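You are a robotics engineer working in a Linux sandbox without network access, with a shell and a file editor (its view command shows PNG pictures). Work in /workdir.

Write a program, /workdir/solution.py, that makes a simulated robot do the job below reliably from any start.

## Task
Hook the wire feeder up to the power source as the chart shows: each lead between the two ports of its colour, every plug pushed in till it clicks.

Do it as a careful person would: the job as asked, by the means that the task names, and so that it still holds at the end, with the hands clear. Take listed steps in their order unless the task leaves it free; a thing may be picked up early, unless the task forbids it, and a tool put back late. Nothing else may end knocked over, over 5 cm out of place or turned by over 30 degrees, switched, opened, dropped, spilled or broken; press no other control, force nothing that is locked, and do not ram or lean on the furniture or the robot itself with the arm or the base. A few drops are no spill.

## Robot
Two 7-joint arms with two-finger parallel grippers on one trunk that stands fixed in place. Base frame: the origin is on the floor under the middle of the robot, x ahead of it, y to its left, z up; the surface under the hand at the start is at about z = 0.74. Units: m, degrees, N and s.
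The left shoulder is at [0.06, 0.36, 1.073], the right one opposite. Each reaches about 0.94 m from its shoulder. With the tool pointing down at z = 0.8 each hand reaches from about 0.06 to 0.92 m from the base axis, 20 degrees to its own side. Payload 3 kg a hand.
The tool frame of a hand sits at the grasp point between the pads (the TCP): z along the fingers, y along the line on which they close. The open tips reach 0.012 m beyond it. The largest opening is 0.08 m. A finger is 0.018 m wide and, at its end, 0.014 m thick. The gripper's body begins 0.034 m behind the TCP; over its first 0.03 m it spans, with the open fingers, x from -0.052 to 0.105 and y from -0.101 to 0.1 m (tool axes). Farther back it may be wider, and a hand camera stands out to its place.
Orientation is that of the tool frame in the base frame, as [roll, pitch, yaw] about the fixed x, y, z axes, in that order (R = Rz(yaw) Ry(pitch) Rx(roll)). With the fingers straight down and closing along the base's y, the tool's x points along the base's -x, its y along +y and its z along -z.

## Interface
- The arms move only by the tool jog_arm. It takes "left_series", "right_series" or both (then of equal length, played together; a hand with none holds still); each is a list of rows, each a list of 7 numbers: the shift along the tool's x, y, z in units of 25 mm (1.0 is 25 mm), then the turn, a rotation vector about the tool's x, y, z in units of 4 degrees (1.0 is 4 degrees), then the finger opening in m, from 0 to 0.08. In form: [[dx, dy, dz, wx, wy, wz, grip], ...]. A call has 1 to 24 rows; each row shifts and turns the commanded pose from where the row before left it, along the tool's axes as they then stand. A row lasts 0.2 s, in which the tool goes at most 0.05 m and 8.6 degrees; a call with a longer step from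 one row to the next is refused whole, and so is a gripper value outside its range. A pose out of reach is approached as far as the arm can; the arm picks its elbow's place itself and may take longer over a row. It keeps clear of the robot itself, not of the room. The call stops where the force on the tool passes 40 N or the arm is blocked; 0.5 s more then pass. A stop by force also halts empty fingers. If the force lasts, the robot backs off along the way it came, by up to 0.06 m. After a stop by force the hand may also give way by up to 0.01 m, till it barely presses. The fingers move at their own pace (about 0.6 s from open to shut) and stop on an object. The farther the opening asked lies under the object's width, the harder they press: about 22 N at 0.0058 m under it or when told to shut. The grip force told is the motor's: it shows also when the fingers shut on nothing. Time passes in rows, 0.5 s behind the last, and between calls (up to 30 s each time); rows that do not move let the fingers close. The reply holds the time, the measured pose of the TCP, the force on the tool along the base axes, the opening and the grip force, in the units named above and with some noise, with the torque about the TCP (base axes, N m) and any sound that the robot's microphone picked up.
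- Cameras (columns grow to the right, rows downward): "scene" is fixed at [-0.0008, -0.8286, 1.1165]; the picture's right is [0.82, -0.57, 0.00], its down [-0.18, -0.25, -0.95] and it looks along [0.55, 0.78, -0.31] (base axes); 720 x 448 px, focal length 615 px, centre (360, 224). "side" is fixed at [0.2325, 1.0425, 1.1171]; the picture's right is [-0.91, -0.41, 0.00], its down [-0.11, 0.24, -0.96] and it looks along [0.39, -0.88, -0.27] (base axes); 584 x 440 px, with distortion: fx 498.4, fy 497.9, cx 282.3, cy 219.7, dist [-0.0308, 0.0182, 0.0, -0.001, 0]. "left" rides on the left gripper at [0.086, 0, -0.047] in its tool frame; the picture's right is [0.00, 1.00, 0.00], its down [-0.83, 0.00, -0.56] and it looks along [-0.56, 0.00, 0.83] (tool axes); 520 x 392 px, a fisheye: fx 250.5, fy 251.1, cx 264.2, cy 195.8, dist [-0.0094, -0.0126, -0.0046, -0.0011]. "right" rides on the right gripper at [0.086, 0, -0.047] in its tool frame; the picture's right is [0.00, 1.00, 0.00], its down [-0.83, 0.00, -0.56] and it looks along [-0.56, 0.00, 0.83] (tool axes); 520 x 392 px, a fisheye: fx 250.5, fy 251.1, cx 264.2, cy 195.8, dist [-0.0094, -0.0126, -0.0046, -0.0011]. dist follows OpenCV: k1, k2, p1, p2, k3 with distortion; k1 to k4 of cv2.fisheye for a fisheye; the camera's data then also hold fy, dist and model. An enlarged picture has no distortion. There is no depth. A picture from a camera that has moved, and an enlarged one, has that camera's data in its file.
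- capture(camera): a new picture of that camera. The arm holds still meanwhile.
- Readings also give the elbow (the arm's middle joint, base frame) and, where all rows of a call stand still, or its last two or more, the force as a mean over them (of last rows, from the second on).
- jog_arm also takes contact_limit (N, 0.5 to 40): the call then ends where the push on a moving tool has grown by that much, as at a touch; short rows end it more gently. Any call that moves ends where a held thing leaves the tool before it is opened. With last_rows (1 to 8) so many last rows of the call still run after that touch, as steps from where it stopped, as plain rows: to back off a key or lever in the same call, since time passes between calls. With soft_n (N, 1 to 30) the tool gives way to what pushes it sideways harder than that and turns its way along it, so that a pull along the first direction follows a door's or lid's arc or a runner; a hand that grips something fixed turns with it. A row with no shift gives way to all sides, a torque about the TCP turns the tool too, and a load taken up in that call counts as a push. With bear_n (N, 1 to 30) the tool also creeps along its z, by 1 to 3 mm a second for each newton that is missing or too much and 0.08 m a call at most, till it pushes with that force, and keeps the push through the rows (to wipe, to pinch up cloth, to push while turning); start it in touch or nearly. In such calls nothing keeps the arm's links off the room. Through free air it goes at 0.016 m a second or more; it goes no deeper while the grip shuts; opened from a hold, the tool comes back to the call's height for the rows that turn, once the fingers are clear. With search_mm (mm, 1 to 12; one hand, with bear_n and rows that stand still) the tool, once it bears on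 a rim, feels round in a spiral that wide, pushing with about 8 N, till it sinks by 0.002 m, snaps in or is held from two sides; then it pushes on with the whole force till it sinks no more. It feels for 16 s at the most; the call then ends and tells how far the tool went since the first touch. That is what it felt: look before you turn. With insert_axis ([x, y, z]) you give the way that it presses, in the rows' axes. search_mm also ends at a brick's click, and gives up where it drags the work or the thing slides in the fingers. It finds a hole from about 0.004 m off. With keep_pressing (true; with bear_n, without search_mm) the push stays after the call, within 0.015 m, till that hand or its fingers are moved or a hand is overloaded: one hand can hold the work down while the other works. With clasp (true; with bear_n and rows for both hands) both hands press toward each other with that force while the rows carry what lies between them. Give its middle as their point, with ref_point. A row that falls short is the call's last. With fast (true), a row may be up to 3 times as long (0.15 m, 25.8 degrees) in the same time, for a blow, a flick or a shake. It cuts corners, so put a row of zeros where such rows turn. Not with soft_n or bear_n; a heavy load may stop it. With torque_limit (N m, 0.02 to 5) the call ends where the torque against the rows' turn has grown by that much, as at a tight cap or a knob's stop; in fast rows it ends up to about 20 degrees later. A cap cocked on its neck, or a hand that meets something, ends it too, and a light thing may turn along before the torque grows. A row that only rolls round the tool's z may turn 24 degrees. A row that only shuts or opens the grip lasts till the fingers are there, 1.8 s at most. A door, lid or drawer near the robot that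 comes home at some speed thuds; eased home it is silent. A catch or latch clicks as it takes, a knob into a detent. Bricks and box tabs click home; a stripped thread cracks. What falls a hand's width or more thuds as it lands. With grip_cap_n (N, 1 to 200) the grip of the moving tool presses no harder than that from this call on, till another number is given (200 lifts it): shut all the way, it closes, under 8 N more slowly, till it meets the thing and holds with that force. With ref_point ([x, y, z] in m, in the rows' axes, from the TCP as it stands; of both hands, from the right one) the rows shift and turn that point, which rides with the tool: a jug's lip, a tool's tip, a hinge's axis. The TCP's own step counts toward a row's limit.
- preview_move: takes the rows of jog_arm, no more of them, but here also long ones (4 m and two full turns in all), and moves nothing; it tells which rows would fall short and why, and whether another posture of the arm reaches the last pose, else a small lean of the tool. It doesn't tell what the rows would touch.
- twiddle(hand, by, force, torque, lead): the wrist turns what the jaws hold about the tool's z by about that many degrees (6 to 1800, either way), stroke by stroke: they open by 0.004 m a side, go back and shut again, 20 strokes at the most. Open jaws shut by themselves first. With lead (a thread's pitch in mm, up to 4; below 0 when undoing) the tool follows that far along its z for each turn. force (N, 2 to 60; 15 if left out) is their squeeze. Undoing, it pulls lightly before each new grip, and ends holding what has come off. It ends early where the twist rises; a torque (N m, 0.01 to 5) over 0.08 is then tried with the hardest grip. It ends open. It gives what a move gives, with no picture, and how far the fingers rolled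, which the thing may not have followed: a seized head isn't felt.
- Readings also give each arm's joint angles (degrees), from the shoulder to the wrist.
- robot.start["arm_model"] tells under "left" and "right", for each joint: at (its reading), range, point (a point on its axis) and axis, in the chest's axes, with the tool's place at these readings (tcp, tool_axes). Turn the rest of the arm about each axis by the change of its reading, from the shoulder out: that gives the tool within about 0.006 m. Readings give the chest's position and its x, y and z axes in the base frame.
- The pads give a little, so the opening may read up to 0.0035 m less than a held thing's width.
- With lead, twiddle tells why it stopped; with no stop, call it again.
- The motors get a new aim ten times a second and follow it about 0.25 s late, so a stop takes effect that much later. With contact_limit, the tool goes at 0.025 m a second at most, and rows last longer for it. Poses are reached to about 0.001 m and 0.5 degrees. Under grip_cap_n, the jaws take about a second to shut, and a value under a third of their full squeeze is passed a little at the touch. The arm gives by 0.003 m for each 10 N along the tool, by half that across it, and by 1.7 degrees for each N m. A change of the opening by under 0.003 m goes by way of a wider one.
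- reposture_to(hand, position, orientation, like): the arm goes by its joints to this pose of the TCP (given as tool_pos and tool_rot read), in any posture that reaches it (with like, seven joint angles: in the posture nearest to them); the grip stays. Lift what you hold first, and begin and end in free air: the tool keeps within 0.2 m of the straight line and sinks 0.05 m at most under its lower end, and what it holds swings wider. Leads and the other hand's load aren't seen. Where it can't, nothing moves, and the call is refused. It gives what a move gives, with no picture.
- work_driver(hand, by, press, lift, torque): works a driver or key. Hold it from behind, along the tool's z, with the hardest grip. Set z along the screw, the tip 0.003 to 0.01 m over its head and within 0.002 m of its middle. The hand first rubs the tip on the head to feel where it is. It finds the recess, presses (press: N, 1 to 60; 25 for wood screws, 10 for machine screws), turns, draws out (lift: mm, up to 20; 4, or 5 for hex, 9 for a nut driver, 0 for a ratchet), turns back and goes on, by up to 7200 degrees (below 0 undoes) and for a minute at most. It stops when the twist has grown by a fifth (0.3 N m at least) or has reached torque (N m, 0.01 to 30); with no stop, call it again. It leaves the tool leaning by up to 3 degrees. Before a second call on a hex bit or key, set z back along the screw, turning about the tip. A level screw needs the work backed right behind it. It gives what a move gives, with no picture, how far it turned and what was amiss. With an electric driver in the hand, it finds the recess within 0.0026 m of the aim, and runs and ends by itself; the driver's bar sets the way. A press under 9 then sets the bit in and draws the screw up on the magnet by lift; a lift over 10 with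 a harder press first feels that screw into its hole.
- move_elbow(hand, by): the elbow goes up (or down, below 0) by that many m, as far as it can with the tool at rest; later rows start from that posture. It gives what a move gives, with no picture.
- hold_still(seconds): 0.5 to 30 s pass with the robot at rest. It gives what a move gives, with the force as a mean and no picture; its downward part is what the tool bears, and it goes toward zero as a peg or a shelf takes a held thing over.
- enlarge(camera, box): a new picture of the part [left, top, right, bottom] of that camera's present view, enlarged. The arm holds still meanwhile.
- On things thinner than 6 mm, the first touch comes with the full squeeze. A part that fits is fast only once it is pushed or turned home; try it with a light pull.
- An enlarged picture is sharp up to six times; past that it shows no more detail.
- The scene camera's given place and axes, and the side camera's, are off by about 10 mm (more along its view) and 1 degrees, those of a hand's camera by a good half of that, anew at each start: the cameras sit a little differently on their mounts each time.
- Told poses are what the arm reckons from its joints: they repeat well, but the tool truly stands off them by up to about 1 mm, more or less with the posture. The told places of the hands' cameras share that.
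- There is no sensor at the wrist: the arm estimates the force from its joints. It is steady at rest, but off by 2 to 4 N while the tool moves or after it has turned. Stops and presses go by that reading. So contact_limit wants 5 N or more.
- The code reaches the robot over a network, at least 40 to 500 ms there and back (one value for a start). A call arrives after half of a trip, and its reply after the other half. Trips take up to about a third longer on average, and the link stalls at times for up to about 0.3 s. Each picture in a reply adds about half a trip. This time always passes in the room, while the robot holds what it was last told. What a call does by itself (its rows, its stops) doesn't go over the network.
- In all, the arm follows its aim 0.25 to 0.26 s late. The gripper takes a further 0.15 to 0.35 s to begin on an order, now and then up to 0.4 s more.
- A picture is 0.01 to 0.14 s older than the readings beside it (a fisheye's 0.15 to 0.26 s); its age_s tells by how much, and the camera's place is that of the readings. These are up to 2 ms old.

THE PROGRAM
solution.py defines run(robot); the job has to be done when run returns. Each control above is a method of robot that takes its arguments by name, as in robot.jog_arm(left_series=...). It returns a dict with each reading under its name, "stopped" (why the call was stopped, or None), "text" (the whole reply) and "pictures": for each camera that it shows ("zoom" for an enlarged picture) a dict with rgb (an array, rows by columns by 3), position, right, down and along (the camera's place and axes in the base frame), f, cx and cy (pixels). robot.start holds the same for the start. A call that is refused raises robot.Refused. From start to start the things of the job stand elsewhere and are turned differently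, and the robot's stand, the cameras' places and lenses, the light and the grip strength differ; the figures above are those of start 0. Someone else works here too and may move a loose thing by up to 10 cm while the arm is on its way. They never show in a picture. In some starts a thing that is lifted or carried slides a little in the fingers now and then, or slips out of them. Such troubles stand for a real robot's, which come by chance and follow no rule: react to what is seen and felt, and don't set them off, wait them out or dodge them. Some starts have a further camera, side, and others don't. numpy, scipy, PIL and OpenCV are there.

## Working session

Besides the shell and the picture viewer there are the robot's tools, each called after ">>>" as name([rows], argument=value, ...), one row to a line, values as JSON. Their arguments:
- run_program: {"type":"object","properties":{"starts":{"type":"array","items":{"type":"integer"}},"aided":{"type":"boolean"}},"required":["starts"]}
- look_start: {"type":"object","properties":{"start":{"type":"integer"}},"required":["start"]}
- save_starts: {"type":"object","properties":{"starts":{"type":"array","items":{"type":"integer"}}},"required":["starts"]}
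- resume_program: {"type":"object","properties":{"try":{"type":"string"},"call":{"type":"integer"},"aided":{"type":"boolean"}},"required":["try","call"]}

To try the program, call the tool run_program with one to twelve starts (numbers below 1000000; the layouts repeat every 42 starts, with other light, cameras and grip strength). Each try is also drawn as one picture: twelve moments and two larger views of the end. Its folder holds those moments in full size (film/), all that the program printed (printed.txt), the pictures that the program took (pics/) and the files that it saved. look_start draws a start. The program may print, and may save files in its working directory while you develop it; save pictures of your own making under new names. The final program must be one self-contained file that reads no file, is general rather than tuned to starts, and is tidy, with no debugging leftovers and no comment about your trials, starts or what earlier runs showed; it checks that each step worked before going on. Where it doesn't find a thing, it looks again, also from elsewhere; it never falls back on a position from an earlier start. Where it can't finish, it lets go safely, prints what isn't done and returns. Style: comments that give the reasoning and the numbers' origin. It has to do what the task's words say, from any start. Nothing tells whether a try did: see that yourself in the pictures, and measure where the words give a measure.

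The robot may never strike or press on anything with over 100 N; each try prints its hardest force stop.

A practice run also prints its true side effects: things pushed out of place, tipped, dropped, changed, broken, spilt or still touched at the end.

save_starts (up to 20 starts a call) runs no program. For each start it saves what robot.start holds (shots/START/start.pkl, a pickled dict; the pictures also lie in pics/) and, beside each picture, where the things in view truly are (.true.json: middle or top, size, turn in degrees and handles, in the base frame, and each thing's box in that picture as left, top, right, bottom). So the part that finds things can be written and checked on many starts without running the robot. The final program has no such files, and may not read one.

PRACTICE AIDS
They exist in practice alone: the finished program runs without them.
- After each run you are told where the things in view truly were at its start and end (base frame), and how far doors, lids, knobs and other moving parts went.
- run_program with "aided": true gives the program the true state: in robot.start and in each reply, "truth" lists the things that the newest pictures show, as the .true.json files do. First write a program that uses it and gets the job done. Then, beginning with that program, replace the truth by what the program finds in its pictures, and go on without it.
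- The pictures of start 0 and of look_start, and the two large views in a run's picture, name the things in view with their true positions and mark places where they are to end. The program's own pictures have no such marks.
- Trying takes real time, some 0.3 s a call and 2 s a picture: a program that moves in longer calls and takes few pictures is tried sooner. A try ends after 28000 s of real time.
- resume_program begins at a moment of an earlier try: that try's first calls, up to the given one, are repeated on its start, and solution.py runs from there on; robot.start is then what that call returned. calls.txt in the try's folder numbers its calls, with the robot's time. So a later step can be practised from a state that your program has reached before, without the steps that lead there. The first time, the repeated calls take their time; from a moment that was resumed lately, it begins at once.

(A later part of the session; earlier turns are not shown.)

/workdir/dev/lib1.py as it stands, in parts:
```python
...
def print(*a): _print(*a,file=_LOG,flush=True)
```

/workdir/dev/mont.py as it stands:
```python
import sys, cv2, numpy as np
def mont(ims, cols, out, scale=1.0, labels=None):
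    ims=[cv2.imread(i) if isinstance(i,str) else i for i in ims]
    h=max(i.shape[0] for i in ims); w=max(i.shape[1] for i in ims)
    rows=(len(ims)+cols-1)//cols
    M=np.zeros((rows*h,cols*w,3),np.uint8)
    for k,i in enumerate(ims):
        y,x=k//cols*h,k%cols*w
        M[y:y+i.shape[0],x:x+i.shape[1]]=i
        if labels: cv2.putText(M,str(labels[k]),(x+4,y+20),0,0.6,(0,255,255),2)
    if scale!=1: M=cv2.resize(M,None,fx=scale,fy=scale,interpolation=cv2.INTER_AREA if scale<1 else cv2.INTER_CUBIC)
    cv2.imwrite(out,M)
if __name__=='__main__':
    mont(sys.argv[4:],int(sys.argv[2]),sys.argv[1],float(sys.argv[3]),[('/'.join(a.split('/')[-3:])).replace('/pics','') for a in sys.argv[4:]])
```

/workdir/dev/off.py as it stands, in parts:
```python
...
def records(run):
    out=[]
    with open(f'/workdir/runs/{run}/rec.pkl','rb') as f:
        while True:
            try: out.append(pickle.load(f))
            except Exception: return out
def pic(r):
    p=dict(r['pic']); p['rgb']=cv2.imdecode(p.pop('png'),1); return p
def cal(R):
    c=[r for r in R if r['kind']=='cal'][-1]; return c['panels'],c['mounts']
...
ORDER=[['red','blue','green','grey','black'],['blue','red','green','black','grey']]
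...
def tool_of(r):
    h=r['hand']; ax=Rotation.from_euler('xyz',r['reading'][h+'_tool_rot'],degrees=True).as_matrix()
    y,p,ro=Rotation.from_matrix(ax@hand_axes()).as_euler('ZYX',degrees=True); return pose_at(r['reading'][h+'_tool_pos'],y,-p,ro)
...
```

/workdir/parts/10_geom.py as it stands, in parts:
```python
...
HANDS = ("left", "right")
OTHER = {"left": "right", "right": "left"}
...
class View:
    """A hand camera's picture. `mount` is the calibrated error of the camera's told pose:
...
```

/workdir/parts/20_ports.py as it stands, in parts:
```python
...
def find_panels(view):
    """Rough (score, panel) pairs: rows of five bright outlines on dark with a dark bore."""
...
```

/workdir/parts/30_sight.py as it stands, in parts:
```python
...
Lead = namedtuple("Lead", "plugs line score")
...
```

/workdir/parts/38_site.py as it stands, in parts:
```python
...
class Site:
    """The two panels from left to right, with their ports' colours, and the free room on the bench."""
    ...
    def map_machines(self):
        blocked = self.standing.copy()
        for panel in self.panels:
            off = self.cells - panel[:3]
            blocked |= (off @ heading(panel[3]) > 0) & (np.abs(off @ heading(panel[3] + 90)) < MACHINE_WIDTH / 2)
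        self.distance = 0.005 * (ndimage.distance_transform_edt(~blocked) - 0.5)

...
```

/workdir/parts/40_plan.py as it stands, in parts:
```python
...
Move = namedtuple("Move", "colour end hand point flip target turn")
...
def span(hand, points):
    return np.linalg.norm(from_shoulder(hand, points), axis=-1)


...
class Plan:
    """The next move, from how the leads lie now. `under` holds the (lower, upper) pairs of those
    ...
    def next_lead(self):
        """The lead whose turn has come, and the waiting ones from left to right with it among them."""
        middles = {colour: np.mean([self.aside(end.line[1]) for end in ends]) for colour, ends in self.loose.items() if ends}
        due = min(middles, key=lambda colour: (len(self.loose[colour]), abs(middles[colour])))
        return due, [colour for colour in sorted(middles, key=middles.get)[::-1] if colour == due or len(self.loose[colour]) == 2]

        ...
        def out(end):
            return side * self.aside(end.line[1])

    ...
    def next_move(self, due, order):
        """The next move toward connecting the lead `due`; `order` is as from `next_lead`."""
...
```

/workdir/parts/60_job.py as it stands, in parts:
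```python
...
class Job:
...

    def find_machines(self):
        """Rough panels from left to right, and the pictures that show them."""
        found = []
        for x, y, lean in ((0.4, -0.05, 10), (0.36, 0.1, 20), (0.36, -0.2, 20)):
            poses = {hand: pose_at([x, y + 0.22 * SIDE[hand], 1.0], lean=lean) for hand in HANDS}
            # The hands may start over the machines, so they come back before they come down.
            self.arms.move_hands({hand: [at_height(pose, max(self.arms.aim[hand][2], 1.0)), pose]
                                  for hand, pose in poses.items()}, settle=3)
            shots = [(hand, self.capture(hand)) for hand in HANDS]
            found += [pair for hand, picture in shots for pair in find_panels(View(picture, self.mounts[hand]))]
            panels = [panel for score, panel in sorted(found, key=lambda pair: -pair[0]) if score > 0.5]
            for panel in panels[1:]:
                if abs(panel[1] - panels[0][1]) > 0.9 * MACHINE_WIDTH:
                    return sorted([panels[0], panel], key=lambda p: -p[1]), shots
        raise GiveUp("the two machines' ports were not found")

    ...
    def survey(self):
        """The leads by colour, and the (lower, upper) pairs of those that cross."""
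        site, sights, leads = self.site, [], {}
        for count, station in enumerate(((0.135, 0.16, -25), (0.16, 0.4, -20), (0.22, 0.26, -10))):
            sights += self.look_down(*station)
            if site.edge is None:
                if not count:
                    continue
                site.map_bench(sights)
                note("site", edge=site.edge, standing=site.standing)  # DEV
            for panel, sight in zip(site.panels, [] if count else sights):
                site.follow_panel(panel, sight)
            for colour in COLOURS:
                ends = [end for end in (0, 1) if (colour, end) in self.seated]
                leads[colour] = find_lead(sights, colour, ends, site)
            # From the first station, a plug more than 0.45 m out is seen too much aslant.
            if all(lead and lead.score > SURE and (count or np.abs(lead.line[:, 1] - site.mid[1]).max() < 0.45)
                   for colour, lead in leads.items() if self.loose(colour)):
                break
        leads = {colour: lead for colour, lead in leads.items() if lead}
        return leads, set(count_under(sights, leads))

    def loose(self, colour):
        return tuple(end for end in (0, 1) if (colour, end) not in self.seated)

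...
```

```bash
cd /workdir; python dev/short.py 011_start1 011_start7 011_start8 011_start12 011_start15 | sed -E 's/ e\([^)]*\)//g'
```

```text
== 011_start1
1|36 N1~r 0.6  L0.74 g-0.8 ok
2|59 N0t3r 0.9  g-1.2 ok
3|78 N0~r 0.6 [grey:0.60] L0.76 g-0.8 ok
4|101 G1~r 0.6 [grey:0.59] L0.54 g-1.1 ok
5|121 R1t4l 1.0  < ? 123 left hand would fall short: row 4, 5 (row 4: the arm would meet the other arm; short by 0.061 m and 23.0 degrees; another posture of the arm re> FAIL
6|129 R1t3l 0.9  < ? 131 left hand would fall short: row 4, 5 (row 4: the arm would meet the other arm; short by 0.018 m and 8.0 degrees; another posture of the arm rea> FAIL
7|139 R1t5l 1.0  < ? 141 left hand would fall short: row 3, 4, 5 (row 3: the arm would meet the other arm; short by 0.017 m and 7.0 degrees; another posture of the arm > FAIL
8|147 R1t6l 1.1  < ? 149 left hand would fall short: row 3, 4, 5 (row 3: the arm would meet the other arm; short by 0.031 m and 9.0 degrees; no clear posture reaches th> FAIL
9|157 R1~r 1.4  L0.80 g-0.9 ok
10|177 G0~r 0.6  L0.54 g-1.3 ok
11|197 R1r 0.1  L0.79 g-1.1 r2.2 r0.9 H0.68/1.0(-0,0,0 y-1 p0) P14/15! ok
12|234 R0r 0.0  L0.80 g-0.9 r1.5 r0.9 H0.67/1.0(-1,1,0 y0 p0) P14/15! ok
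13|271 K0l 0.1  L0.59 g-0.6 r1.5 r0.7 H0.56/0.9(-1,1,-1 y0 p-0) P14/19! ok
14|308 K1r 0.0  L0.61 g-0.6 r2.1 r1.2 H0.51/1.0(-1,0,0 y-0 p1) P14/13! ok
15|343 G0~r 1.2  L0.52 g-1.3 ok
16|365 G1r 0.1  L0.54 g-1.3 r0.9 r0.5 H0.55/1.0(-1,1,1 y-1 p0) P8/15! ok
17|399 G0l 0.1  L0.51 g-1.3 r1.9 r0.8 H0.54/1.0(-1,0,0 y-0 p-0) P6/17! ok
18|432 U1~l 0.9  L0.80 g-1.1 ok
19|452 U0l 0.1  L0.82 g-1.1 r1.8 r1.0 H0.69/1.0(0,1,-0 y0 p0) P14/18! ok
20|490 U1r 0.0  L0.80 g-1.1 r1.2 r0.8 H0.68/1.0(-1,0,0 y-0 p0) P14/18! ok
21|527 N0~r 1.2  L0.75 g-0.9 ok
22|548 N1r 0.1  L0.75 g-0.8 r1.4 r0.8 H0.63/1.0(0,1,-0 y-1 p0) P12/17! ok
23|579 N0l 0.1  L0.74 g-0.8 r1.4 r0.8 H0.63/1.0(-1,0,0 y0 p0) P12/16! ok
  I 0.54/0.9/0.5 0.61/0.9/0.7 0.75/1.0/0.4 0.78/1.0/0.2 0.75/1.0/0.7 0.55/0.9/0.8 0.57/0.9/0.0 0.73/1.0/1.1 0.78/1.0/0.6 0.76/1.0/0.8
== 011_start7
1|29 K0~l 0.8  L0.63 g-0.7 ok
2|49 K1~r 0.7  L0.61 g-0.7 ok
3|69 N1~r 0.9  L0.73 g-0.8 ok
4|89 N0t3r 0.9  g-6.4 FAIL
5|102 N0t4r 1.0  g-1.1 ok
6|118 N0~r 0.7  L0.74 g-0.8 ok
7|138 G1~r 0.7  L0.50 g-1.1 ok
8|158 G0~r 0.7  L0.50 g-1.3 ok
9|178 R1r 0.1  L0.78 g-0.9 r2.4 r1.0 H0.67/1.0(0,-0,-0 y0 p0) P14/23! ok
10|213 R0r 0.1  L0.78 g-0.9 r1.7 r0.7 H0.64/1.0(-3,0,2 y0 p-1) P13/15! ok
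11|247 K0l 0.1  L0.61 g-0.7 r1.5 r0.9 H0.54/1.0(-0,-0,0 y-0 p0) P14/16! ok
12|282 K1r 0.1  L0.61 g-0.7 r2.0 r1.2 H0.52/1.0(-2,-0,-0 y-0 p0) P16/15! ok
13|316 G0~r 0.9  L0.49 g-1.3 ok
14|336 G1r 0.1  L0.52 g-1.1 r0.9 r0.5 H0.51/1.0(-2,0,1 y1 p0) P8/14! ok
15|368 G0r 0.1  L0.48 g-1.3 r1.3 r0.5 H0.53/1.0(-1,-1,0 y0 p0) P8/13! ok
16|400 U1~r 0.9  L0.79 g-0.9 ok
17|420 U0r 0.5  L0.80 g-1.1 r1.3 r0.6 H0.65/1.0(-0,0,0 y-1 p0) P13/20! ok
18|455 U1r 0.1  L0.79 g-0.9 r1.3 r0.6 H0.65/1.0(-1,-1,-0 y-1 p0) P13/13! ok
19|489 N0~r 1.1  L0.73 g-0.6 ok
20|510 N1r 0.1  L0.74 g-0.8 r1.3 r0.7 H0.60/1.0(-2,1,1 y2 p0) P12/19! ok
21|541 N0r 0.1  L0.75 g-0.8 r1.2 r0.5 H0.61/1.0(-2,0,1 y0 p1) P12/15! ok
  I 0.58/0.8/0.7 0.63/0.9/0.9 0.74/1.0/1.0 0.77/1.0/0.6 0.75/1.0/0.6 0.57/0.9/0.5 0.60/0.9/0.6 0.72/1.0/0.5 0.77/1.0/0.2 0.74/1.0/0.8
== 011_start8
1|29 N1~r 0.7  L0.75 g-0.6 ok
2|49 N0~r 0.7  L0.74 g-0.6 ok
3|69 G1~r 0.7  L0.49 g-1.0 ok
4|89 R1t3r 0.9  g-1.0 ok
5|105 R1~r 0.7  L0.79 g-0.8 ok
6|125 G0~r 0.9  L0.57 g-1.2 ok
7|145 R1r 0.1  L0.79 g-0.9 r2.0 r1.2 H0.66/1.0(0,-1,-1 y-0 p0) P14/22! ok
8|180 R0l 0.1  L0.80 g-0.8 r1.3 r0.9 H0.66/1.0(1,1,-0 y1 p-0) P14/19! ok
9|215 K0l 0.1  L0.62 g-0.3 r1.5 r0.9 H0.59/1.0(0,0,0 y-0 p0) P14/21! ok
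10|250 K1r 0.2  L0.64 g-0.6 r1.5 r1.1 H0.52/1.0(-0,1,2 y1 p3) P14/18! ok
11|285 G0~r 1.0  L0.50 g-1.1 SLIP FAIL
12|303 G0~r 1.5  L0.50 g-1.0 ok
13|323 G1r 0.1  L0.51 g-1.2 r0.2 r0.7 H0.45/0.9(0,-1,-0 y-0 p0) P8/17! ok
14|356 G0l 0.1  L0.48 g-1.1 r1.8 r0.8 H0.50/1.0(-0,1,0 y-0 p0) P8/16! ok
15|388 U1~l 0.8  L0.80 g-0.8 ok
16|408 U0l 0.1  L0.81 g-0.8 r1.7 r1.0 H0.65/1.0(-0,-0,0 y-0 p-0) P14/20! ok
17|443 U1r 0.1  L0.81 g-0.9 r1.1 r0.8 H0.64/1.0(-1,0,-1 y-0 p0) P14/19! ok
18|478 N0~r 1.2  L0.75 g-0.6 ok
19|499 N1r 0.1  L0.75 g-0.5 r1.1 r0.9 H0.58/1.0(-2,0,-0 y-0 p0) P12/19! ok
20|530 N0l 0.1  L0.76 g-0.6 SLIP FAIL
21|545 N0l 0.5  L0.77 g-0.6 r1.4 r0.9 H0.63/1.0(0,1,1 y0 p1) P12/15! ok
  I 0.56/0.9/0.3 0.59/0.9/0.8 0.73/1.0/0.1 0.78/1.0/0.5 0.74/1.0/0.6 0.55/0.8/1.1 0.59/0.9/1.0 0.74/1.0/1.2 0.78/1.0/0.8 0.75/1.0/0.9
== 011_start12
1|29 N1~r 0.7  L0.75 g-0.5 ok
2|49 N0~r 0.6  L0.77 g-0.7 ok
3|69 G1~r 0.6  L0.54 g-0.9 ok
4|91 G0~r 0.6  L0.54 g-0.9 ok
5|111 R1r 0.1  L0.80 g-0.8 r2.3 r1.1 H0.64/1.0(-1,1,1 y0 p0) P14/18! ok
6|146 R0r 0.1  L0.81 g-0.7 r1.5 r0.8 H0.65/1.0(-2,-0,1 y-0 p-0) P14/15! ok
7|181 K0l 0.1  L0.62 g-0.5 r1.5 r0.8 H0.55/0.9(-0,-0,0 y-0 p0) P14/15! ok
8|216 K1r 0.1  L0.64 g-0.6 r2.1 r1.1 H0.53/1.0(-1,1,2 y-0 p2) P14/14! ok
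9|253 G0~r 0.8  L0.53 g-0.9 ok
10|273 G1r 0.1  L0.55 g-1.2 r0.9 r0.6 H0.53/1.0(-1,1,1 y0 p0) P9/16! ok
11|306 G0r 0.1  L0.53 g-1.1 r1.4 r0.8 H0.54/1.0(-1,-0,2 y0 p-0) P6/21! ok
12|342 U1t4l 1.0  g-0.7 ok
13|360 U1~l 1.2  L0.80 g-1.0 ok
14|380 U0l 0.1  L0.80 g-1.0 r1.7 r1.0 H0.69/1.0(0,1,-1 y0 p1) P14/15! ok
15|415 U1r 0.0  L0.81 g-0.8 r1.1 r0.6 H0.61/1.0(-0,0,1 y-0 p-0) P14/15! ok
16|450 N0~r 1.2  L0.76 g-0.5 ok
17|468 N1r 0.1  L0.77 g-0.6 r1.4 r0.7 H0.59/1.0(-1,1,2 y-0 p0) P12/15! ok
18|499 N0r 0.1  L0.77 g-0.6 r1.5 r0.7 H0.62/1.0(-1,1,1 y0 p0) P12/14! ok
  I 0.53/0.8/0.8 0.61/0.9/0.9 0.74/1.0/0.8 0.76/1.0/0.7 0.74/1.0/0.8 0.56/0.9/0.3 0.62/0.9/0.6 0.75/1.0/0.3 0.78/1.0/0.3 0.76/1.0/0.2
== 011_start15
1|33 N1~r 0.6  L0.74 g-0.4 ok
2|53 N0~r 0.6  L0.75 g-0.4 ok
3|73 G1~r 0.6  L0.54 g-1.1 ok
4|93 G0~r 0.7  L0.60 B2 g-1.1 ok
5|116 R1r 0.1  L0.79 g-0.8 r2.0 r1.2 H0.66/1.0(0,1,-0 y-0 p0) P14/15! ok
6|151 R0l 0.2  L0.79 g-0.8 r1.6 r1.0 H0.69/1.0(0,1,0 y-1 p0) P14/16! ok
7|186 K0l 0.1  L0.62 g-0.3 r1.6 r0.9 H0.57/0.8(1,1,-1 y0 p0) P14/19! ok
8|221 K1l 0.1  L0.63 g-0.3 r2.1 r1.2 H0.54/0.8(-1,0,0 y-1 p0) P14/16! ok
9|256 G0~r 0.9  L0.55 g-1.1 ok
10|276 G1r 0.1  L0.58 g-1.1 r0.7 r0.6 H0.57/1.0(0,0,-0 y-0 p-0) P6/17! ok
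11|309 G0l 0.0  L0.52 g-1.1 r1.9 r1.1 H0.51/1.0(-1,1,1 y-0 p0) P8/13! ok
12|341 U1~l 1.1  L0.80 g-0.8 ok
13|361 U0l 0.1  L0.78 g-0.8 r1.8 r1.1 H0.67/1.0(-1,2,0 y-0 p1) P14/15! ok
14|396 U1r 0.0  L0.80 g-0.8 r1.1 r0.8 H0.66/1.0(0,0,1 y-1 p0) P14/19! ok
15|433 N0~r 1.2  L0.75 g-0.4 ok
16|451 N1r 0.1  L0.75 g-0.8 r1.2 r0.8 H0.64/1.0(1,1,0 y-0 p1) P12/15! ok
17|482 N0l 0.0  L0.75 g-0.8 r1.5 r0.9 H0.63/1.0(-2,2,-2 y1 p-0) P12/13! ok
  I 0.53/0.9/1.1 0.60/0.9/1.0 0.74/1.0/0.6 0.77/1.0/0.8 0.74/0.9/0.8 0.57/0.9/0.6 0.59/0.9/1.2 0.74/1.0/0.8 0.78/0.9/0.6 0.75/1.0/1.1
```

```bash
cd /workdir/dev; cat show_plan.py; python show_plan.py 011_start3:15:21; grep -n '?' ../runs/011_start16/log.txt | cut -c1-420; grep -n -B3 ' ? 396' ../runs/011_start16/log.txt | cut -c1-260;  grep -n -B3 ' ? 123' ../runs/011_start1/log.txt | cut -c1-360
```

```text
from off import *
def frames(run,res=0.003):
    R=records(run); panels,mounts=cal(R); site=Site(panels,ORDER); ims=[];lab=[];S=[]
    for r in R:
        if r['kind']=='pic' and 'look_down' in r['stack']: S.append(r)
        if r['kind']=='plan':
            G=site.grid(res,(-0.42,0.1),0.6,0.01)[::-1,::-1]; V=[sight(x,mounts,site) for x in S]; S=[]
            W=np.array([v.weight(G) for v in V]); im=np.take_along_axis(np.array([v.sample(v.rgb,G)*(150/np.exp(v.bench_logs)) for v in V]),W.argmax(0)[None,...,None],0)[0]
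            im=np.clip(im[...,::-1],0,255).astype(np.uint8).copy(); px=lambda p:np.rint((G[0,0,:2]-p[...,:2])[...,::-1]/res).astype(np.int32)
            for c,(l,s) in r['leads'].items():
                if s<SURE: cv2.polylines(im,[px(l)],False,(255,0,255),1)
            if r['move']:
                m=Move(*r['move']); a=r['leads'][m.colour][0][[0,1,*range(2,31,2),31,32]][::1-2*m.end][m.point]; b=site.port(m.colour,m.end) if m.target is None else m.target
                cv2.arrowedLine(im,tuple(px(a)),tuple(px(b)),(0,255,255),1,tipLength=0.05)
            ims.append(im); lab.append(f"{run[9:]}.{len(ims)}")
    return ims,lab
if __name__=='__main__':
    ims=[];lab=[]; res=float(os.environ.get('RES',0.003))
    for a in sys.argv[1:]:
        run,*rg=a.split(':'); i,l=frames(run,res); sl=slice(int(rg[0])-1,int(rg[-1])) if rg else slice(None); ims+=i[sl]; lab+=l[sl]
    mont(ims,int(round(1600/(1.2/res))),'/tmp/a.png',labels=lab)
483: ? 396 right hand would fall short: row 5, 6 (row 5: the arm would meet the other arm; short by 0.038 m and 3.0 degrees; no clear posture reaches the last pose from here; it does with the tool turned by [22.0, 20.0, 2.0] degrees about the base axes)
494: ? 404 right hand would fall short: row 4, 5, 6 (row 4: the arm would meet the other arm; short by 0.02 m and 1.0 degrees; no clear posture reaches the last pose from here)
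505: ? 412 right hand would fall short: row 5, 6 (row 5: the arm would meet the other arm; short by 0.038 m and 3.0 degrees; no clear posture reaches the last pose from here; it does with the tool turned by [22.0, 20.0, 2.0] degrees about the base axes)
516: ? 420 right hand would fall short: row 3, 4, 5, 6 (row 3: the arm would meet the other arm; short by 0.01 m and 3.0 degrees; no clear posture reaches the last pose from here)
480-PLAN 394 676.7 U1t6 right 1.2 []
481-   . 395 684.5 l [0.4007, 0.7682, 0.9595] [-180.0, 0.2, 179.9] F [1.8, -0.7, -1.8] gap 0.0801 0.1 J [-28, 6, -22, 129, 3, 45, -53]
482-   . 395 684.5 r [0.4115, 0.3064, 0.8794] [-179.7, 4.8, -168.9] F [-1.5, -1.9, -0.6] gap 0.0801 0.0 J [56, 48, 9, 75, -13, 55, 58]
483: ? 396 right hand would fall short: row 5, 6 (row 5: the arm would meet the other arm; short by 0.038 m and 3.0 degrees; no clear posture reaches the last pose from here; it does with the tool turned by [22.0, 20.0, 2.0] degrees about the base axes)
113-PLAN 121 204.9 R1t4 left 1.0 []
114-   . 122 211.7 l [0.3238, -0.2285, 0.878] [179.8, 5.1, -163.7] F [0.4, -0.5, -1.1] gap 0.08 0.0 J [48, 32, 20, 105, -22, 46, 98]
115-   . 122 211.7 r [0.4001, -0.753, 0.9593] [179.8, -0.1, -179.9] F [1.0, 4.2, -0.8] gap 0.0796 0.0 J [-44, 4, -5, 132, 1, 45, -50]
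116: ? 123 left hand would fall short: row 4, 5 (row 4: the arm would meet the other arm; short by 0.061 m and 23.0 degrees; another posture of the arm reaches the last pose)
```

View /tmp/a.png

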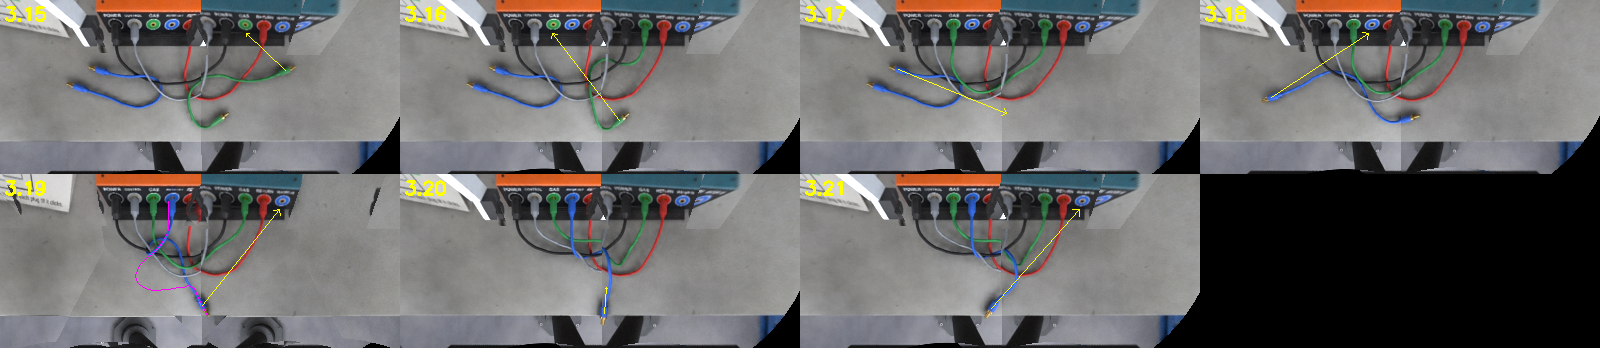

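```bash
cd /workdir/dev; python show_plan.py 011_start16:13:14 011_start16:18:26 011_start1:4:5 011_start1:9:10 011_start0:7:11; cat off.py
```

```text
import glob,pickle,sys,time,os
for _f in sorted(glob.glob('/workdir/parts/*.py')): exec(compile(open(_f).read(),_f,'exec'))
_s=open('/workdir/dev/rec.py').read(); exec(_s[_s.index('def true_plugs'):])
from mont import mont
log=note=lambda *a,**k:None
np.set_printoptions(precision=3,suppress=True,linewidth=180)
def records(run):
    out=[]
    with open(f'/workdir/runs/{run}/rec.pkl','rb') as f:
        while True:
            try: out.append(pickle.load(f))
            except Exception: return out
def pic(r):
    p=dict(r['pic']); p['rgb']=cv2.imdecode(p.pop('png'),1); return p
def cal(R):
    c=[r for r in R if r['kind']=='cal'][-1]; return c['panels'],c['mounts']
def ortho(v,mid,res=0.002,x=(0.06,-0.40),y=(0.55,-0.55),z=0.75):
    xs=np.arange(x[0],x[1],-res)+mid[0]; ys=np.arange(y[0],y[1],-res)+mid[1]
    return v.sample(v.rgb,np.stack(np.broadcast_arrays(xs[:,None],ys[None],z),-1))[:,:,::-1].copy()
ORDER=[['red','blue','green','grey','black'],['blue','red','green','black','grey']]
BGR=dict(black=(0,0,0),grey=(150,150,150),green=(0,170,0),blue=(255,80,0),red=(0,0,255))
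def tool_of(r):
    h=r['hand']; ax=Rotation.from_euler('xyz',r['reading'][h+'_tool_rot'],degrees=True).as_matrix()
    y,p,ro=Rotation.from_matrix(ax@hand_axes()).as_euler('ZYX',degrees=True); return pose_at(r['reading'][h+'_tool_pos'],y,-p,ro)
def sight(r,mounts,site,ref=None): return Sight(pic(r),mounts[r['hand']],tool_of(r),r['reading'][r['hand']+'_finger_gap'],site,ref)
def all_true(rs):
    P=[]
    for r in rs: P+=[p for p in true_plugs(r['truth']) if all(np.linalg.norm(p.centre-q.centre)>0.005 for q in P)]
    return P
def draw(v,p,im=None,col=(0,255,255)):
    if im is None: im=(255*(v.rgb[:,:,::-1]/255)**0.7).astype(np.uint8).copy()
    pts,_=outline(p,v.position)
    for u in v.project(p.centre+pts@frame_toward(p.centre,p.axis,v.position)): cv2.circle(im,tuple(np.rint(u*8).astype(int)),7,col,-1,cv2.LINE_AA,3)
    return im
def crop(im,u,h,w=None): return cv2.getRectSubPix(im,(2*(w or h),2*h),tuple(map(float,np.rint(u)+0.5)))
```

View /tmp/a.png

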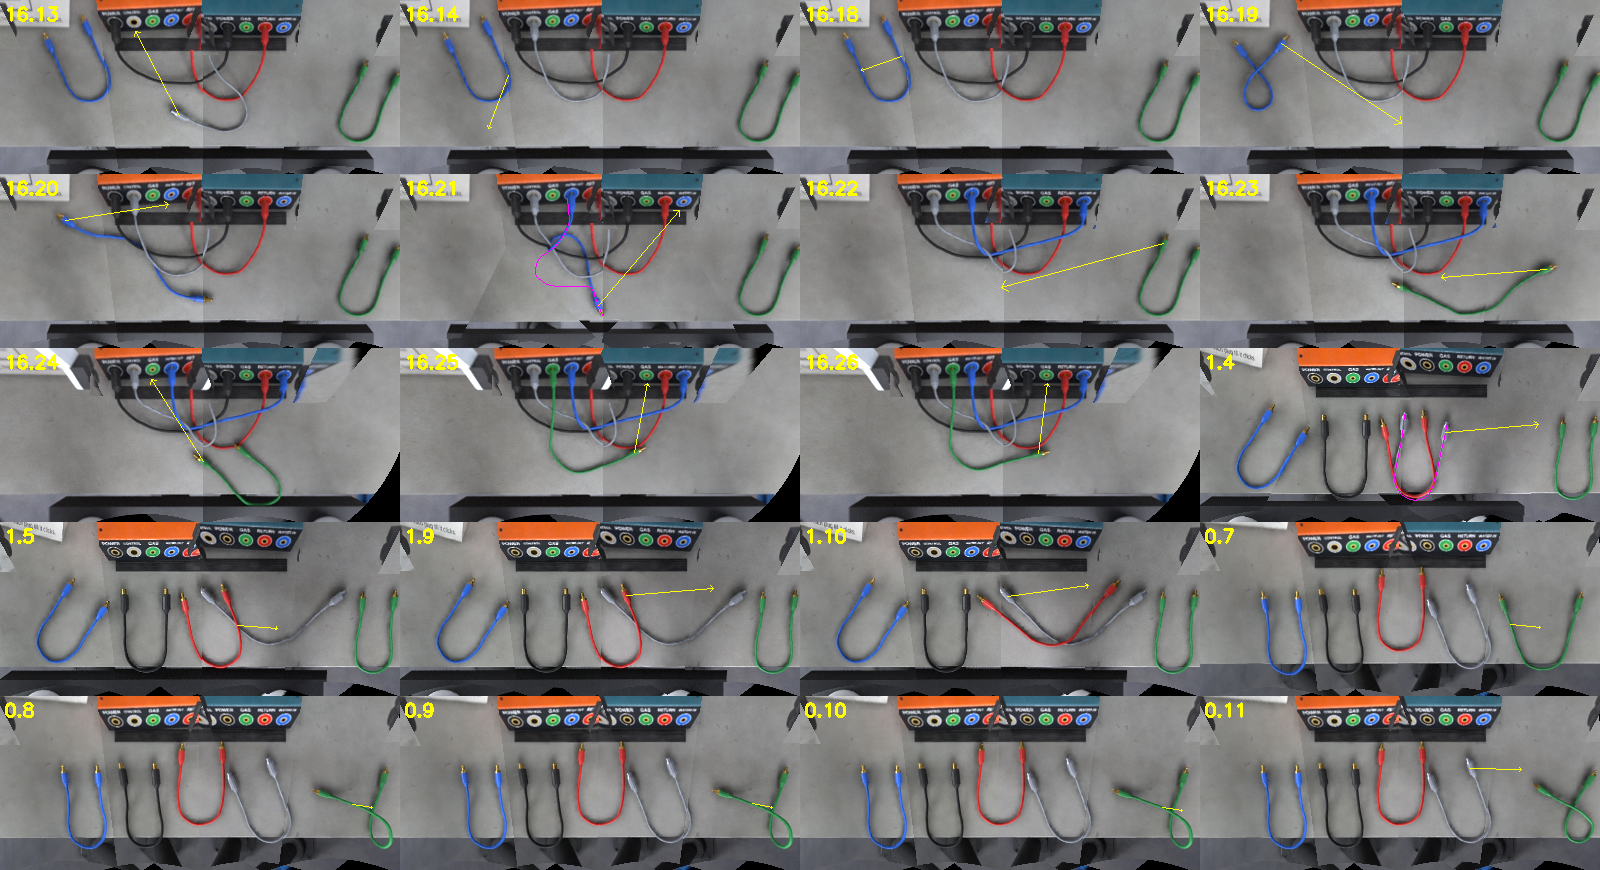

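```bash
cd /workdir/dev; cat t_moved.py; cat t_jump.py; for s in 0 1 3 7 8 9 12 15 16 18; do echo -n "$s: "; grep PANEL ../runs/011_start$s/log.txt | awk '{print $2}' | sort -n | head -6 | tr '\n' ' '; echo -n " max shift "; grep PANEL ../runs/011_start$s/log.txt | tr -d '[]' | awk '{d=sqrt($3*$3+$4*$4); if(d>m)m=d} END{print m}'; done
```

```text
from off import *
for s in (4,6):
    last=None
    for r in records(f'008_start{s}'):
        for t in r.get('truth') or []:
            if t['name']=='wire feeder' and (t['centre'],t['yaw'])!=last: last=(t['centre'],t['yaw']); print(s,r['n'],last)
from off import *
for d in sorted(glob.glob('../runs/%s_start*/rec.pkl'%sys.argv[1])):
    run=d.split('/')[2]; R=records(run); last={}; cur=None; out=[]
    for r in R:
        if r['kind']=='plan': cur=r['move'] and r['move'][0]
        if r['kind']!='pic' or r['n']>int(sys.argv[2]): continue
        for t in r['truth'] or []:
            n=t['name']
            if n.endswith(' plug'): continue
            c=np.array(t['centre'])
            if n in last:
                j=np.linalg.norm(c-last[n][0]); lead=n.split()[0] in COLOURS
                if j>(0.035 if lead else 0.0015) and n.split()[0]!=cur and (not lead or n.split()[0]!=last[n][2] and r['n']-last[n][1]<25): out.append(f"{last[n][1]}-{r['n']}:{n.split()[0]} {j*1000:.0f}({cur})")
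            last[n]=c,r['n'],cur
    print(run,out[:8])
0: 1.03 1.05 1.05 1.06 1.06 1.06  max shift 1.84391
1: 1.66 1.68 1.70 1.70 1.72 1.73  max shift 0.632456
3: 0.81 0.81 0.82 0.83 0.84 0.84  max shift 1.0198
7: 1.08 1.10 1.10 1.11 1.12 1.12  max shift 2.40832
8: 0.95 0.96 0.98 0.98 1.00 1.00  max shift 0.848528
9: 1.37 1.44 1.44 1.45 1.46 1.47  max shift 1.07703
12: 1.30 1.31 1.31 1.33 1.35 1.35  max shift 1.4
15: 1.24 1.27 1.28 1.29 1.30 1.30  max shift 2.00998
16: 0.74 0.76 0.76 0.77 0.77 0.77  max shift 1.2
18: 1.82 1.83 1.84 1.85 1.86 1.87  max shift 0.824621
```

```bash
cd /workdir/dev; cat > t_cross.py <<'E'
from off import *
for run in sorted(glob.glob('/workdir/runs/01[01]_*')):
    run=os.path.basename(run); R=[r for r in records(run) if r['kind']=='plan']
    if 'history' not in R[-1]: continue
    H=R[-1]['history']
    for r,(m,ok) in zip(R,H):
        try: m=Move(*m)
        except Exception: break
        a=r['leads'][m.colour][0][[0,1,*range(2,31,2),31,32]][::1-2*m.end][m.point]
        P=np.array([a]+([] if m.target is None else [m.target]))
        s=span(OTHER[m.hand],P)
        if s.min()<0.38: print(run,m.colour,m.end,m.hand,m.point,P[:,:2].ravel(),s,ok)
E
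python t_cross.py
```

```text
010_start1 blue 1 left 1 [ 0.373  0.178  0.265 -0.118] [0.622 0.317] True
010_start1 black 1 right 1 [0.233 0.06 ] [0.346] False
010_start1 black 1 right 1 [0.246 0.073] [0.342] False
010_start1 black 1 right 1 [0.244 0.071] [0.343] False
010_start1 black 1 right 1 [0.243 0.069] [0.343] False
010_start1 black 1 right 1 [0.226 0.056] [0.347] False
010_start1 black 1 right 1 [0.233 0.067] [0.341] False
010_start3 grey 0 right 1 [ 0.542 -0.147  0.365  0.254] [0.7   0.323] True
010_start3 grey 1 right 1 [0.297 0.172] [0.302] False
010_start3 green 1 left 4 [ 0.482 -0.22   0.382 -0.3  ] [0.445 0.328] True
010_start9 red 0 left 6 [ 0.277 -0.194  0.227 -0.194] [0.273 0.236] True
011_start1 red 1 left 4 [ 0.331 -0.226  0.321 -0.346] [0.303 0.262] False
011_start1 red 1 left 3 [ 0.36  -0.216  0.35  -0.306] [0.332 0.295] False
011_start1 red 1 left 5 [ 0.302 -0.232  0.292 -0.352] [0.274 0.233] False
011_start1 red 1 left 6 [ 0.272 -0.235  0.202 -0.265] [0.246 0.171] False
011_start1 blue 1 left 1 [ 0.373  0.178  0.315 -0.118] [0.622 0.352] True
011_start16 grey 0 right 1 [ 0.433 -0.23   0.305  0.089] [0.698 0.366] True
011_start16 blue 1 right 6 [0.42  0.307 0.26  0.367] [0.364 0.2  ] False
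011_start16 blue 1 right 7 [0.389 0.305 0.229 0.395] [0.334 0.173] False
011_start16 blue 1 right 6 [0.421 0.308 0.261 0.368] [0.364 0.201] False
011_start16 blue 1 right 8 [0.363 0.319 0.233 0.379] [0.305 0.174] False
```

```bash
cd /workdir/dev; python t_jump.py 011 700 | cut -c1-330; python - <<'E'
from off import *
R=records('011_start0'); names=set()
for r in R:
    for t in r.get('truth') or []: names.add(t['name'])
print(names)
E
ls ../runs/011_start0 ../runs/011_start0/film
```

```text
011_start0 []
011_start1 []
011_start12 []
011_start15 []
011_start16 []
011_start18 []
011_start3 ['91-103:grey 40(green)', '237-244:blue 101(black)', '274-284:green 51(grey)', '294-301:green 128(grey)', '324-331:red 36(grey)', '324-331:green 88(grey)']
011_start7 []
011_start8 []
011_start9 ['248-255:blue 37(black)', '283-290:blue 79(black)']
{'grey control lead', 'green plug', 'hook-up chart', 'blue water hose', 'red plug', 'wire feeder', 'grey plug', 'black plug', 'blue plug', 'red water hose', 'green gas hose', 'power source', 'black welding cable'}
../runs/011_start0:
calls.txt
film
film.png
log.txt
pics
printed.txt
rec.pkl
solution.py

../runs/011_start0/film:
00_0s.png
01_45s.png
02_82s.png
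03_124s.png
04_179s.png
05_259s.png
06_326s.png
07_453s.png
08_632s.png
09_784s.png
10_919s.png
11_1029s.png
```

```bash
cd /workdir/dev; cat > t_refind.py <<'E'
from off import *
for s in (0,1,3,7,8,9,12,15,16,18):
    R=records(f'011_start{s}'); panels,mounts=cal(R); out=[]
    P=[r for r in R if r['kind']=='pic' and 'look_down' in r['stack']]
    F=[r for r in R if r['kind']=='pic' and 'find_machines' in r['stack']]
    third=[r for r in P if abs(tool_of(r)[4]+10)<2][-2:]
    first=[r for r in P if abs(tool_of(r)[4]+25)<2][-2:]
    for tag,rs in (('F',F),('3rd',third),('1st',first)):
        for r in rs:
            f=find_panels(View(pic(r),mounts[r['hand']])); m=HANDS.index(r['hand'])
            sc,p=min(f,key=lambda q:abs(q[1][1]-panels[m][1]))
            out.append('%s%d %.2f(%.0f,%.0f,%.0f)'%(tag,r['n'],sc,*((p-panels[m])[[0,1,3]]*[1000,1000,1])))
    print(s,' '.join(out))
E
python t_refind.py
```

```text
0 F2 0.98(-1,-0,-0) F3 0.95(-1,-1,-0) 1st643 0.66(-1,-0,-0) 1st644 0.49(-1,-1,-0)
1 F2 0.98(-2,-1,-0) F3 0.96(-0,-1,-1) 3rd100 0.43(256,-19,-0) 3rd101 0.36(-4,-51,0) 1st578 0.50(-0,-1,-0) 1st579 0.71(-0,-1,-1)
3 F2 0.93(-0,-1,-1) F3 0.89(-2,-1,-1) 3rd500 0.32(250,-23,0) 3rd501 0.30(-6,-51,-2) 1st592 0.55(-0,-1,-1) 1st593 0.59(-2,-1,0)
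7 F2 0.95(-1,-1,-0) F3 0.95(-2,-1,-0) 1st540 0.56(-1,-1,-0) 1st541 0.48(-2,-1,-0)
8 F2 0.94(-2,-2,-0) F3 0.95(-3,-2,-1) 1st544 0.61(-0,-2,-1) 1st545 0.61(-1,-0,-1)
9 F2 0.99(-1,0,-1) F3 0.95(-2,-2,-1) 1st544 0.59(-1,0,-1) 1st545 0.62(-2,0,-1)
12 F2 0.95(-1,-1,0) F3 0.98(1,-1,-0) 1st498 0.53(-1,-1,0) 1st499 0.59(1,1,1)
15 F2 0.98(-3,-1,-1) F3 0.98(-2,-2,-1) 1st481 0.59(-1,1,-1) 1st482 0.45(2,-52,2)
16 F2 0.94(-1,-1,-1) F3 0.97(-2,-1,-0) 3rd504 0.28(-1,99,-3) 3rd505 0.27(-2,-101,1) 1st629 0.49(-1,-1,-1) 1st630 0.55(-0,1,-0)
18 F2 0.99(-0,-1,-1) F3 0.95(-2,-2,-1) 1st642 0.55(-2,-1,0) 1st643 0.40(-2,-52,2)
```

```bash
cd /workdir/dev; cat > t_replan.py <<'E'
from off import *
def replan(run,k):
    R=records(run); panels,mounts=cal(R); site=Site(panels,ORDER); s=[r for r in R if r['kind']=='site'][0]
    site.edge,site.standing=s['edge'],s['standing']; site.map_machines()
    P=[r for r in R if r['kind']=='plan']; due=order=None; out=[]
    for i,r in enumerate(P):
        job=Job.__new__(Job); job.history=[(Move(*m),ok) for m,ok in r['history']]
        mk=lambda l,s:Lead(*([None] if 'plugs' in Lead._fields else []),l,s)
        plan=Plan(site,{c:mk(l,s) for c,(l,s) in r['leads'].items()},r['under'],r['seated'],job.surcharge)
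        if not plan.loose.get(due): due,order=plan.next_lead()
        if k is None or i+1 in k:
            m=plan.next_move(due,order); old=Move(*r['move'])
            same=m[:5]==old[:5] and (m.target is None)==(old.target is None) and (m.target is None or np.linalg.norm(m.target-old.target)<0.02)
            f=lambda m:f"{m.colour}{m.end}{m.hand[0]} p{m.point} f{m.flip} {None if m.target is None else (m.target-site.mid)[:2].round(2)} t{m.turn:.0f}"
            if k or not same: print(run,i+1,'edge %.2f'%(site.edge-site.mid[0]),'OLD',f(old),'NEW',' | '.join('%.1f '%c+f(m) for c,m in Plan.last[:4 if k else 1]))
if __name__=='__main__':
    for a in sys.argv[1:]:
        run,*k=a.split(':'); replan(run,[int(x) for x in k] or None)
E
python t_replan.py 011_start3:17:19:20:21 011_start16:19:21; grep -A40 'PLAN 501' ../runs/011_start3/log.txt | cut -c1-200 | head -30
```

```text
011_start3 17 edge -0.32 OLD blue1l p1 f0 [-0.24 -0.02] t-134 NEW 1.7 blue1l p1 f0 [-0.24 -0.02] t-134 | 2.7 blue1r p8 f0 [-0.37  0.24] t18 | 3.1 blue1l p3 f0 [-0.23  0.14] t-33 | 3.3 blue1l p4 f0 [-0.23  0.23] t-73
011_start3 19 edge -0.32 OLD blue1l p1 f0 None t147 NEW 4.9 blue1l p1 f0 None t147
011_start3 20 edge -0.32 OLD blue1r p1 f180 [-0.24 -0.02] t-70 NEW 0.7 blue1r p1 f180 [-0.24 -0.02] t-70 | 1.0 blue1r p4 f180 [-0.31 -0.01] t70 | 1.1 blue1r p3 f180 [-0.33 -0.03] t-70 | 1.4 blue1r p5 f180 [-0.29  0.04] t70
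011_start3 21 edge -0.32 OLD blue1r p1 f0 None t-147 NEW 0.4 blue1r p1 f0 None t-147 | 0.9 blue1r p1 f180 [-0.27 -0.09] t-70
011_start16 19 edge -0.34 OLD blue1l p1 f0 [-0.27 -0.  ] t-38 NEW 1.9 blue1l p1 f0 [-0.27 -0.  ] t-38 | 8.6 blue0l p1 f0 None t-33 | 11.5 blue0l p1 f0 [-0.1   0.37] t42 | 12.7 blue1l p1 f0 None t41
011_start16 21 edge -0.34 OLD blue1l p1 f0 None t155 NEW 1.3 blue1l p1 f0 None t155 | 1.9 blue1l p1 f180 [-0.28 -0.02] t54 | 2.2 blue1r p3 f180 [-0.25  0.11] t24 | 2.2 blue1l p5 f0 [-0.28  0.02] t165
PLAN 501 758.6 U1 left 4.9 ['blue:0.47']
   . 502 766.2 l [0.3439, -0.0281, 0.8797] [179.8, 4.8, 30.2] F [10.3, 10.8, -5.0] gap 0.0799 0.1 J [45, 8, 8, 141, 7, 32, -103]
   . 502 766.2 r [0.4541, -0.6566, 0.9605] [179.8, 0.0, 179.8] F [-0.5, -0.6, 0.1] gap 0.0799 0.1 J [-12, 0, -24, 137, 0, 44, -37]
   . 504 768.0 l [0.3367, -0.0933, 0.8644] [180.0, -5.8, 30.2] F [9.6, 10.9, -6.2] gap 0.05 0.1 J [58, 17, 2, 131, -12, 33, -81]
   . 506 770.1 l [0.3422, -0.0273, 0.8207] [179.8, 4.7, 30.0] F [10.0, 10.8, -4.2] gap 0.05 0.0 J [44, 17, 9, 141, 5, 23, -102]
LOCATE 0.81 paint 0.99 [-1.6291 -2.315   0.0029] err [ 0.6 -0.5  0.1] -0 0
   . 508 772.0 l [0.3405, -0.0292, 0.8143] [-179.7, 5.4, 30.0] F [9.7, 11.0, -3.9] gap 0.0289 0.0 J [44, 18, 10, 140, 6, 23, -103]
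   . 509 775.1 l [0.3402, -0.0298, 0.7568] [-179.7, 5.4, 30.0] F [1.1, 0.3, -0.4] gap 0.0289 0.1 J [44, 28, 9, 138, 4, 16, -102]
   . 510 776.3 l [0.3401, -0.0298, 0.7569] [-179.7, 5.4, 30.0] F [1.0, 0.2, -0.3] gap 0.0177 33.7 J [44, 28, 9, 138, 4, 16, -102]
GRIP -0.9
   . 511 782.0 l [0.5545, -0.2566, 0.8362] [-179.5, 5.2, 176.4] F [-5.9, -3.0, 1.7] gap 0.0177 33.9 J [65, 63, -22, 59, 19, 58, 41]
   . 512 783.3 l [0.5549, -0.2579, 0.7915] [179.7, 5.0, 176.6] F [-6.4, -4.5, 1.8] gap 0.0177 34.3 J [64, 68, -22, 55, 19, 57, 42]
   . 513 786.5 r [0.444, -0.5151, 0.8463] [-179.8, 14.7, -119.2] F [1.5, -2.8, 0.6] gap 0.0799 0.1 J [-7, 6, -16, 152, 40, 26, -119]
  REG 0.95 [-0.732   0.0435  0.1333]
  REG 0.77 [0.0158 0.2662 0.2   ]
HELD 0.65 paint 0.99 [0.588  0.2077 0.7684] yaw -0.5 pitch 0.5 err [0.5 0.2 1. ] 0 0
   . 516 788.8 l [0.5777, -0.2584, 0.7926] [-179.9, 4.6, 177.0] F [-6.9, -4.2, 0.5] gap 0.0177 34.5 J [60, 74, -21, 43, 19, 62, 43]
   . 517 790.0 l [0.58, -0.2579, 0.7911] [-179.9, 4.6, 177.0] F [-6.4, -5.2, 0.7] gap 0.0177 34.0 J [59, 75, -21, 42, 19, 62, 43]
   . 518 791.0 l [0.5856, -0.2594, 0.7917] [-179.9, 4.2, 177.4] F [-6.1, -4.6, 0.5] gap 0.0177 34.0 J [57, 80, -20, 32, 18, 67, 44]
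  ENTER (0, 0) 2.4 -0.3
   . 519 792.2 l [0.5868, -0.259, 0.7916] [-179.9, 4.1, 177.3] F [-6.1, -3.7, 0.6] gap 0.0177 33.5 J [56, 83, -21, 26, 19, 70, 45]
  ENTER (0, 0) 3.6 -0.2
  PUSH -0.4 [ 0.3  1.5 -0.1] False
   . 520 793.0 l [0.5869, -0.259, 0.7915] [-179.9, 4.2, 177.3] F [-6.2, -4.2, 2.2] gap 0.0177 33.9 J [56, 83, -20, 27, 18, 69, 45]
  PUSH -0.3 [0.2 1.  1.5] False
   . 521 793.9 l [0.5876, -0.259, 0.7914] [-179.8, 4.2, 177.2] F [-7.9, -6.8, 1.1] gap 0.0177 33.3 J [56, 83, -21, 26, 19, 70, 44]
  PUSH 0.4 [-1.5 -1.6  0.4] False
   . 522 794.7 l [0.5877, -0.259, 0.7914] [-179.8, 4.2, 177.1] F [-8.2, -6.6, 1.0] gap 0.0177 34.2 J [56, 83, -21, 26, 19, 70, 44]
 ! 522 ['left hand out of reach, approached as far as the arm can: row 1 (row 1: the arm is stretched; short by 0.004 m and 0.0 degrees)']
  PUSH 0.5 [-1.8 -1.4  0.3] False
```

```bash
cd /workdir; mkdir -p dev/old011 && cp parts/*.py dev/old011/; cd dev; cat ed.py; grep -n "\.plugs" ../parts/*.py *.py | cut -c1-120; cat t_plan2.py
```

```text
def edit(name,*pairs):
    import glob
    p=glob.glob(f'/workdir/parts/{name}*')[0] if not name.startswith('/') else name; s=open(p).read()
    for a,b in zip(pairs[::2],pairs[1::2]):
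        if isinstance(a,tuple):
            i=s.index(a[0]); j=s.index(a[1],i) if a[1] else len(s); s=s[:i]+b+s[j:]
        else:
            assert s.count(a)==1,(s.count(a),a); s=s.replace(a,b)
    open(p,'w').write(s)
t_all.py:11:            e=max(min([np.linalg.norm((p.centre-q.centre)[:2])*1000+(100 if p.axis@q.axis<0.7 else 0) for q 
t_survey.py:14:            e=max(min([np.linalg.norm((p.centre-q.centre)[:2])*1000+(100 if p.axis@q.axis<0.8 else 0) for
from t_plan import picture,lead_curve,layout
import t_plan
from off import *
_o=open('old010/40_plan.py').read(); MAX_CHORD=0.42; exec(_o[_o.index('def bend'):_o.index('class Carry')]); t_plan.Lie=Lie
def full(line):
    out=np.zeros((33,3)); idx=[0,1,*range(2,31,2),31,32]
    for i in range(3): out[:,i]=np.interp(np.arange(33),idx,line[:,i])
    return Lead(None,out,1)
ims=[]
for s in map(int,sys.argv[1:]):
    site,lies,under=t_plan.start(s); L={l.colour:l for l in lies}; seated=set(); out=[]; due=None; t0=time.time(); ims.append(picture(site,lies,under,f'start {s}'))
    while len(seated)<10 and len(out)<30:
        plan=Plan(site,{c:full(l.line) for c,l in L.items()},under,seated,lambda m:0)
        if not plan.loose.get(due): due,order=plan.next_lead()
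        m=plan.next_move(due,order); l=L[m.colour]; line=l.from_end(m.end); tg=site.home(m.colour,m.end).centre if m.target is None else m.target
        new=bend(line,m.point,tg[None],np.array([m.turn]),(m.colour,1-m.end) in seated)[0]
        if m.target is None: seated.add((m.colour,m.end)); new[:,2]=np.maximum(new[:,2],site.mid[2]-0.007*np.maximum(np.arange(19)-2.5,0))
        l.line=new[::1-2*m.end]; keep={p for p in under if crossings(L[p[0]].line,L[p[1]].line).any()}
        under=keep|{(c,m.colour) for c in L if c!=m.colour and crossings(l.line,L[c].line).any() and (m.colour,c) not in keep}
        cost=Plan.last[0][0]
        out.append(f"{dict(black='K',grey='G',green='N',blue='U',red='R')[m.colour]}{m.end}"+('' if m.target is None else '~' if m.point==1 else f't{m.point}')+(f'({cost:.1f})' if cost>(0.4 if m.target is None else 1.2) else ''))
        ims.append(picture(site,lies,under,out[-1]+m.hand))
    print(s,len(out),'%.0fs'%(time.time()-t0),*out,flush=True)
    while len(ims)%6: ims.append(ims[0]*0)
mont(ims[:48],6,'/tmp/a.png')
```

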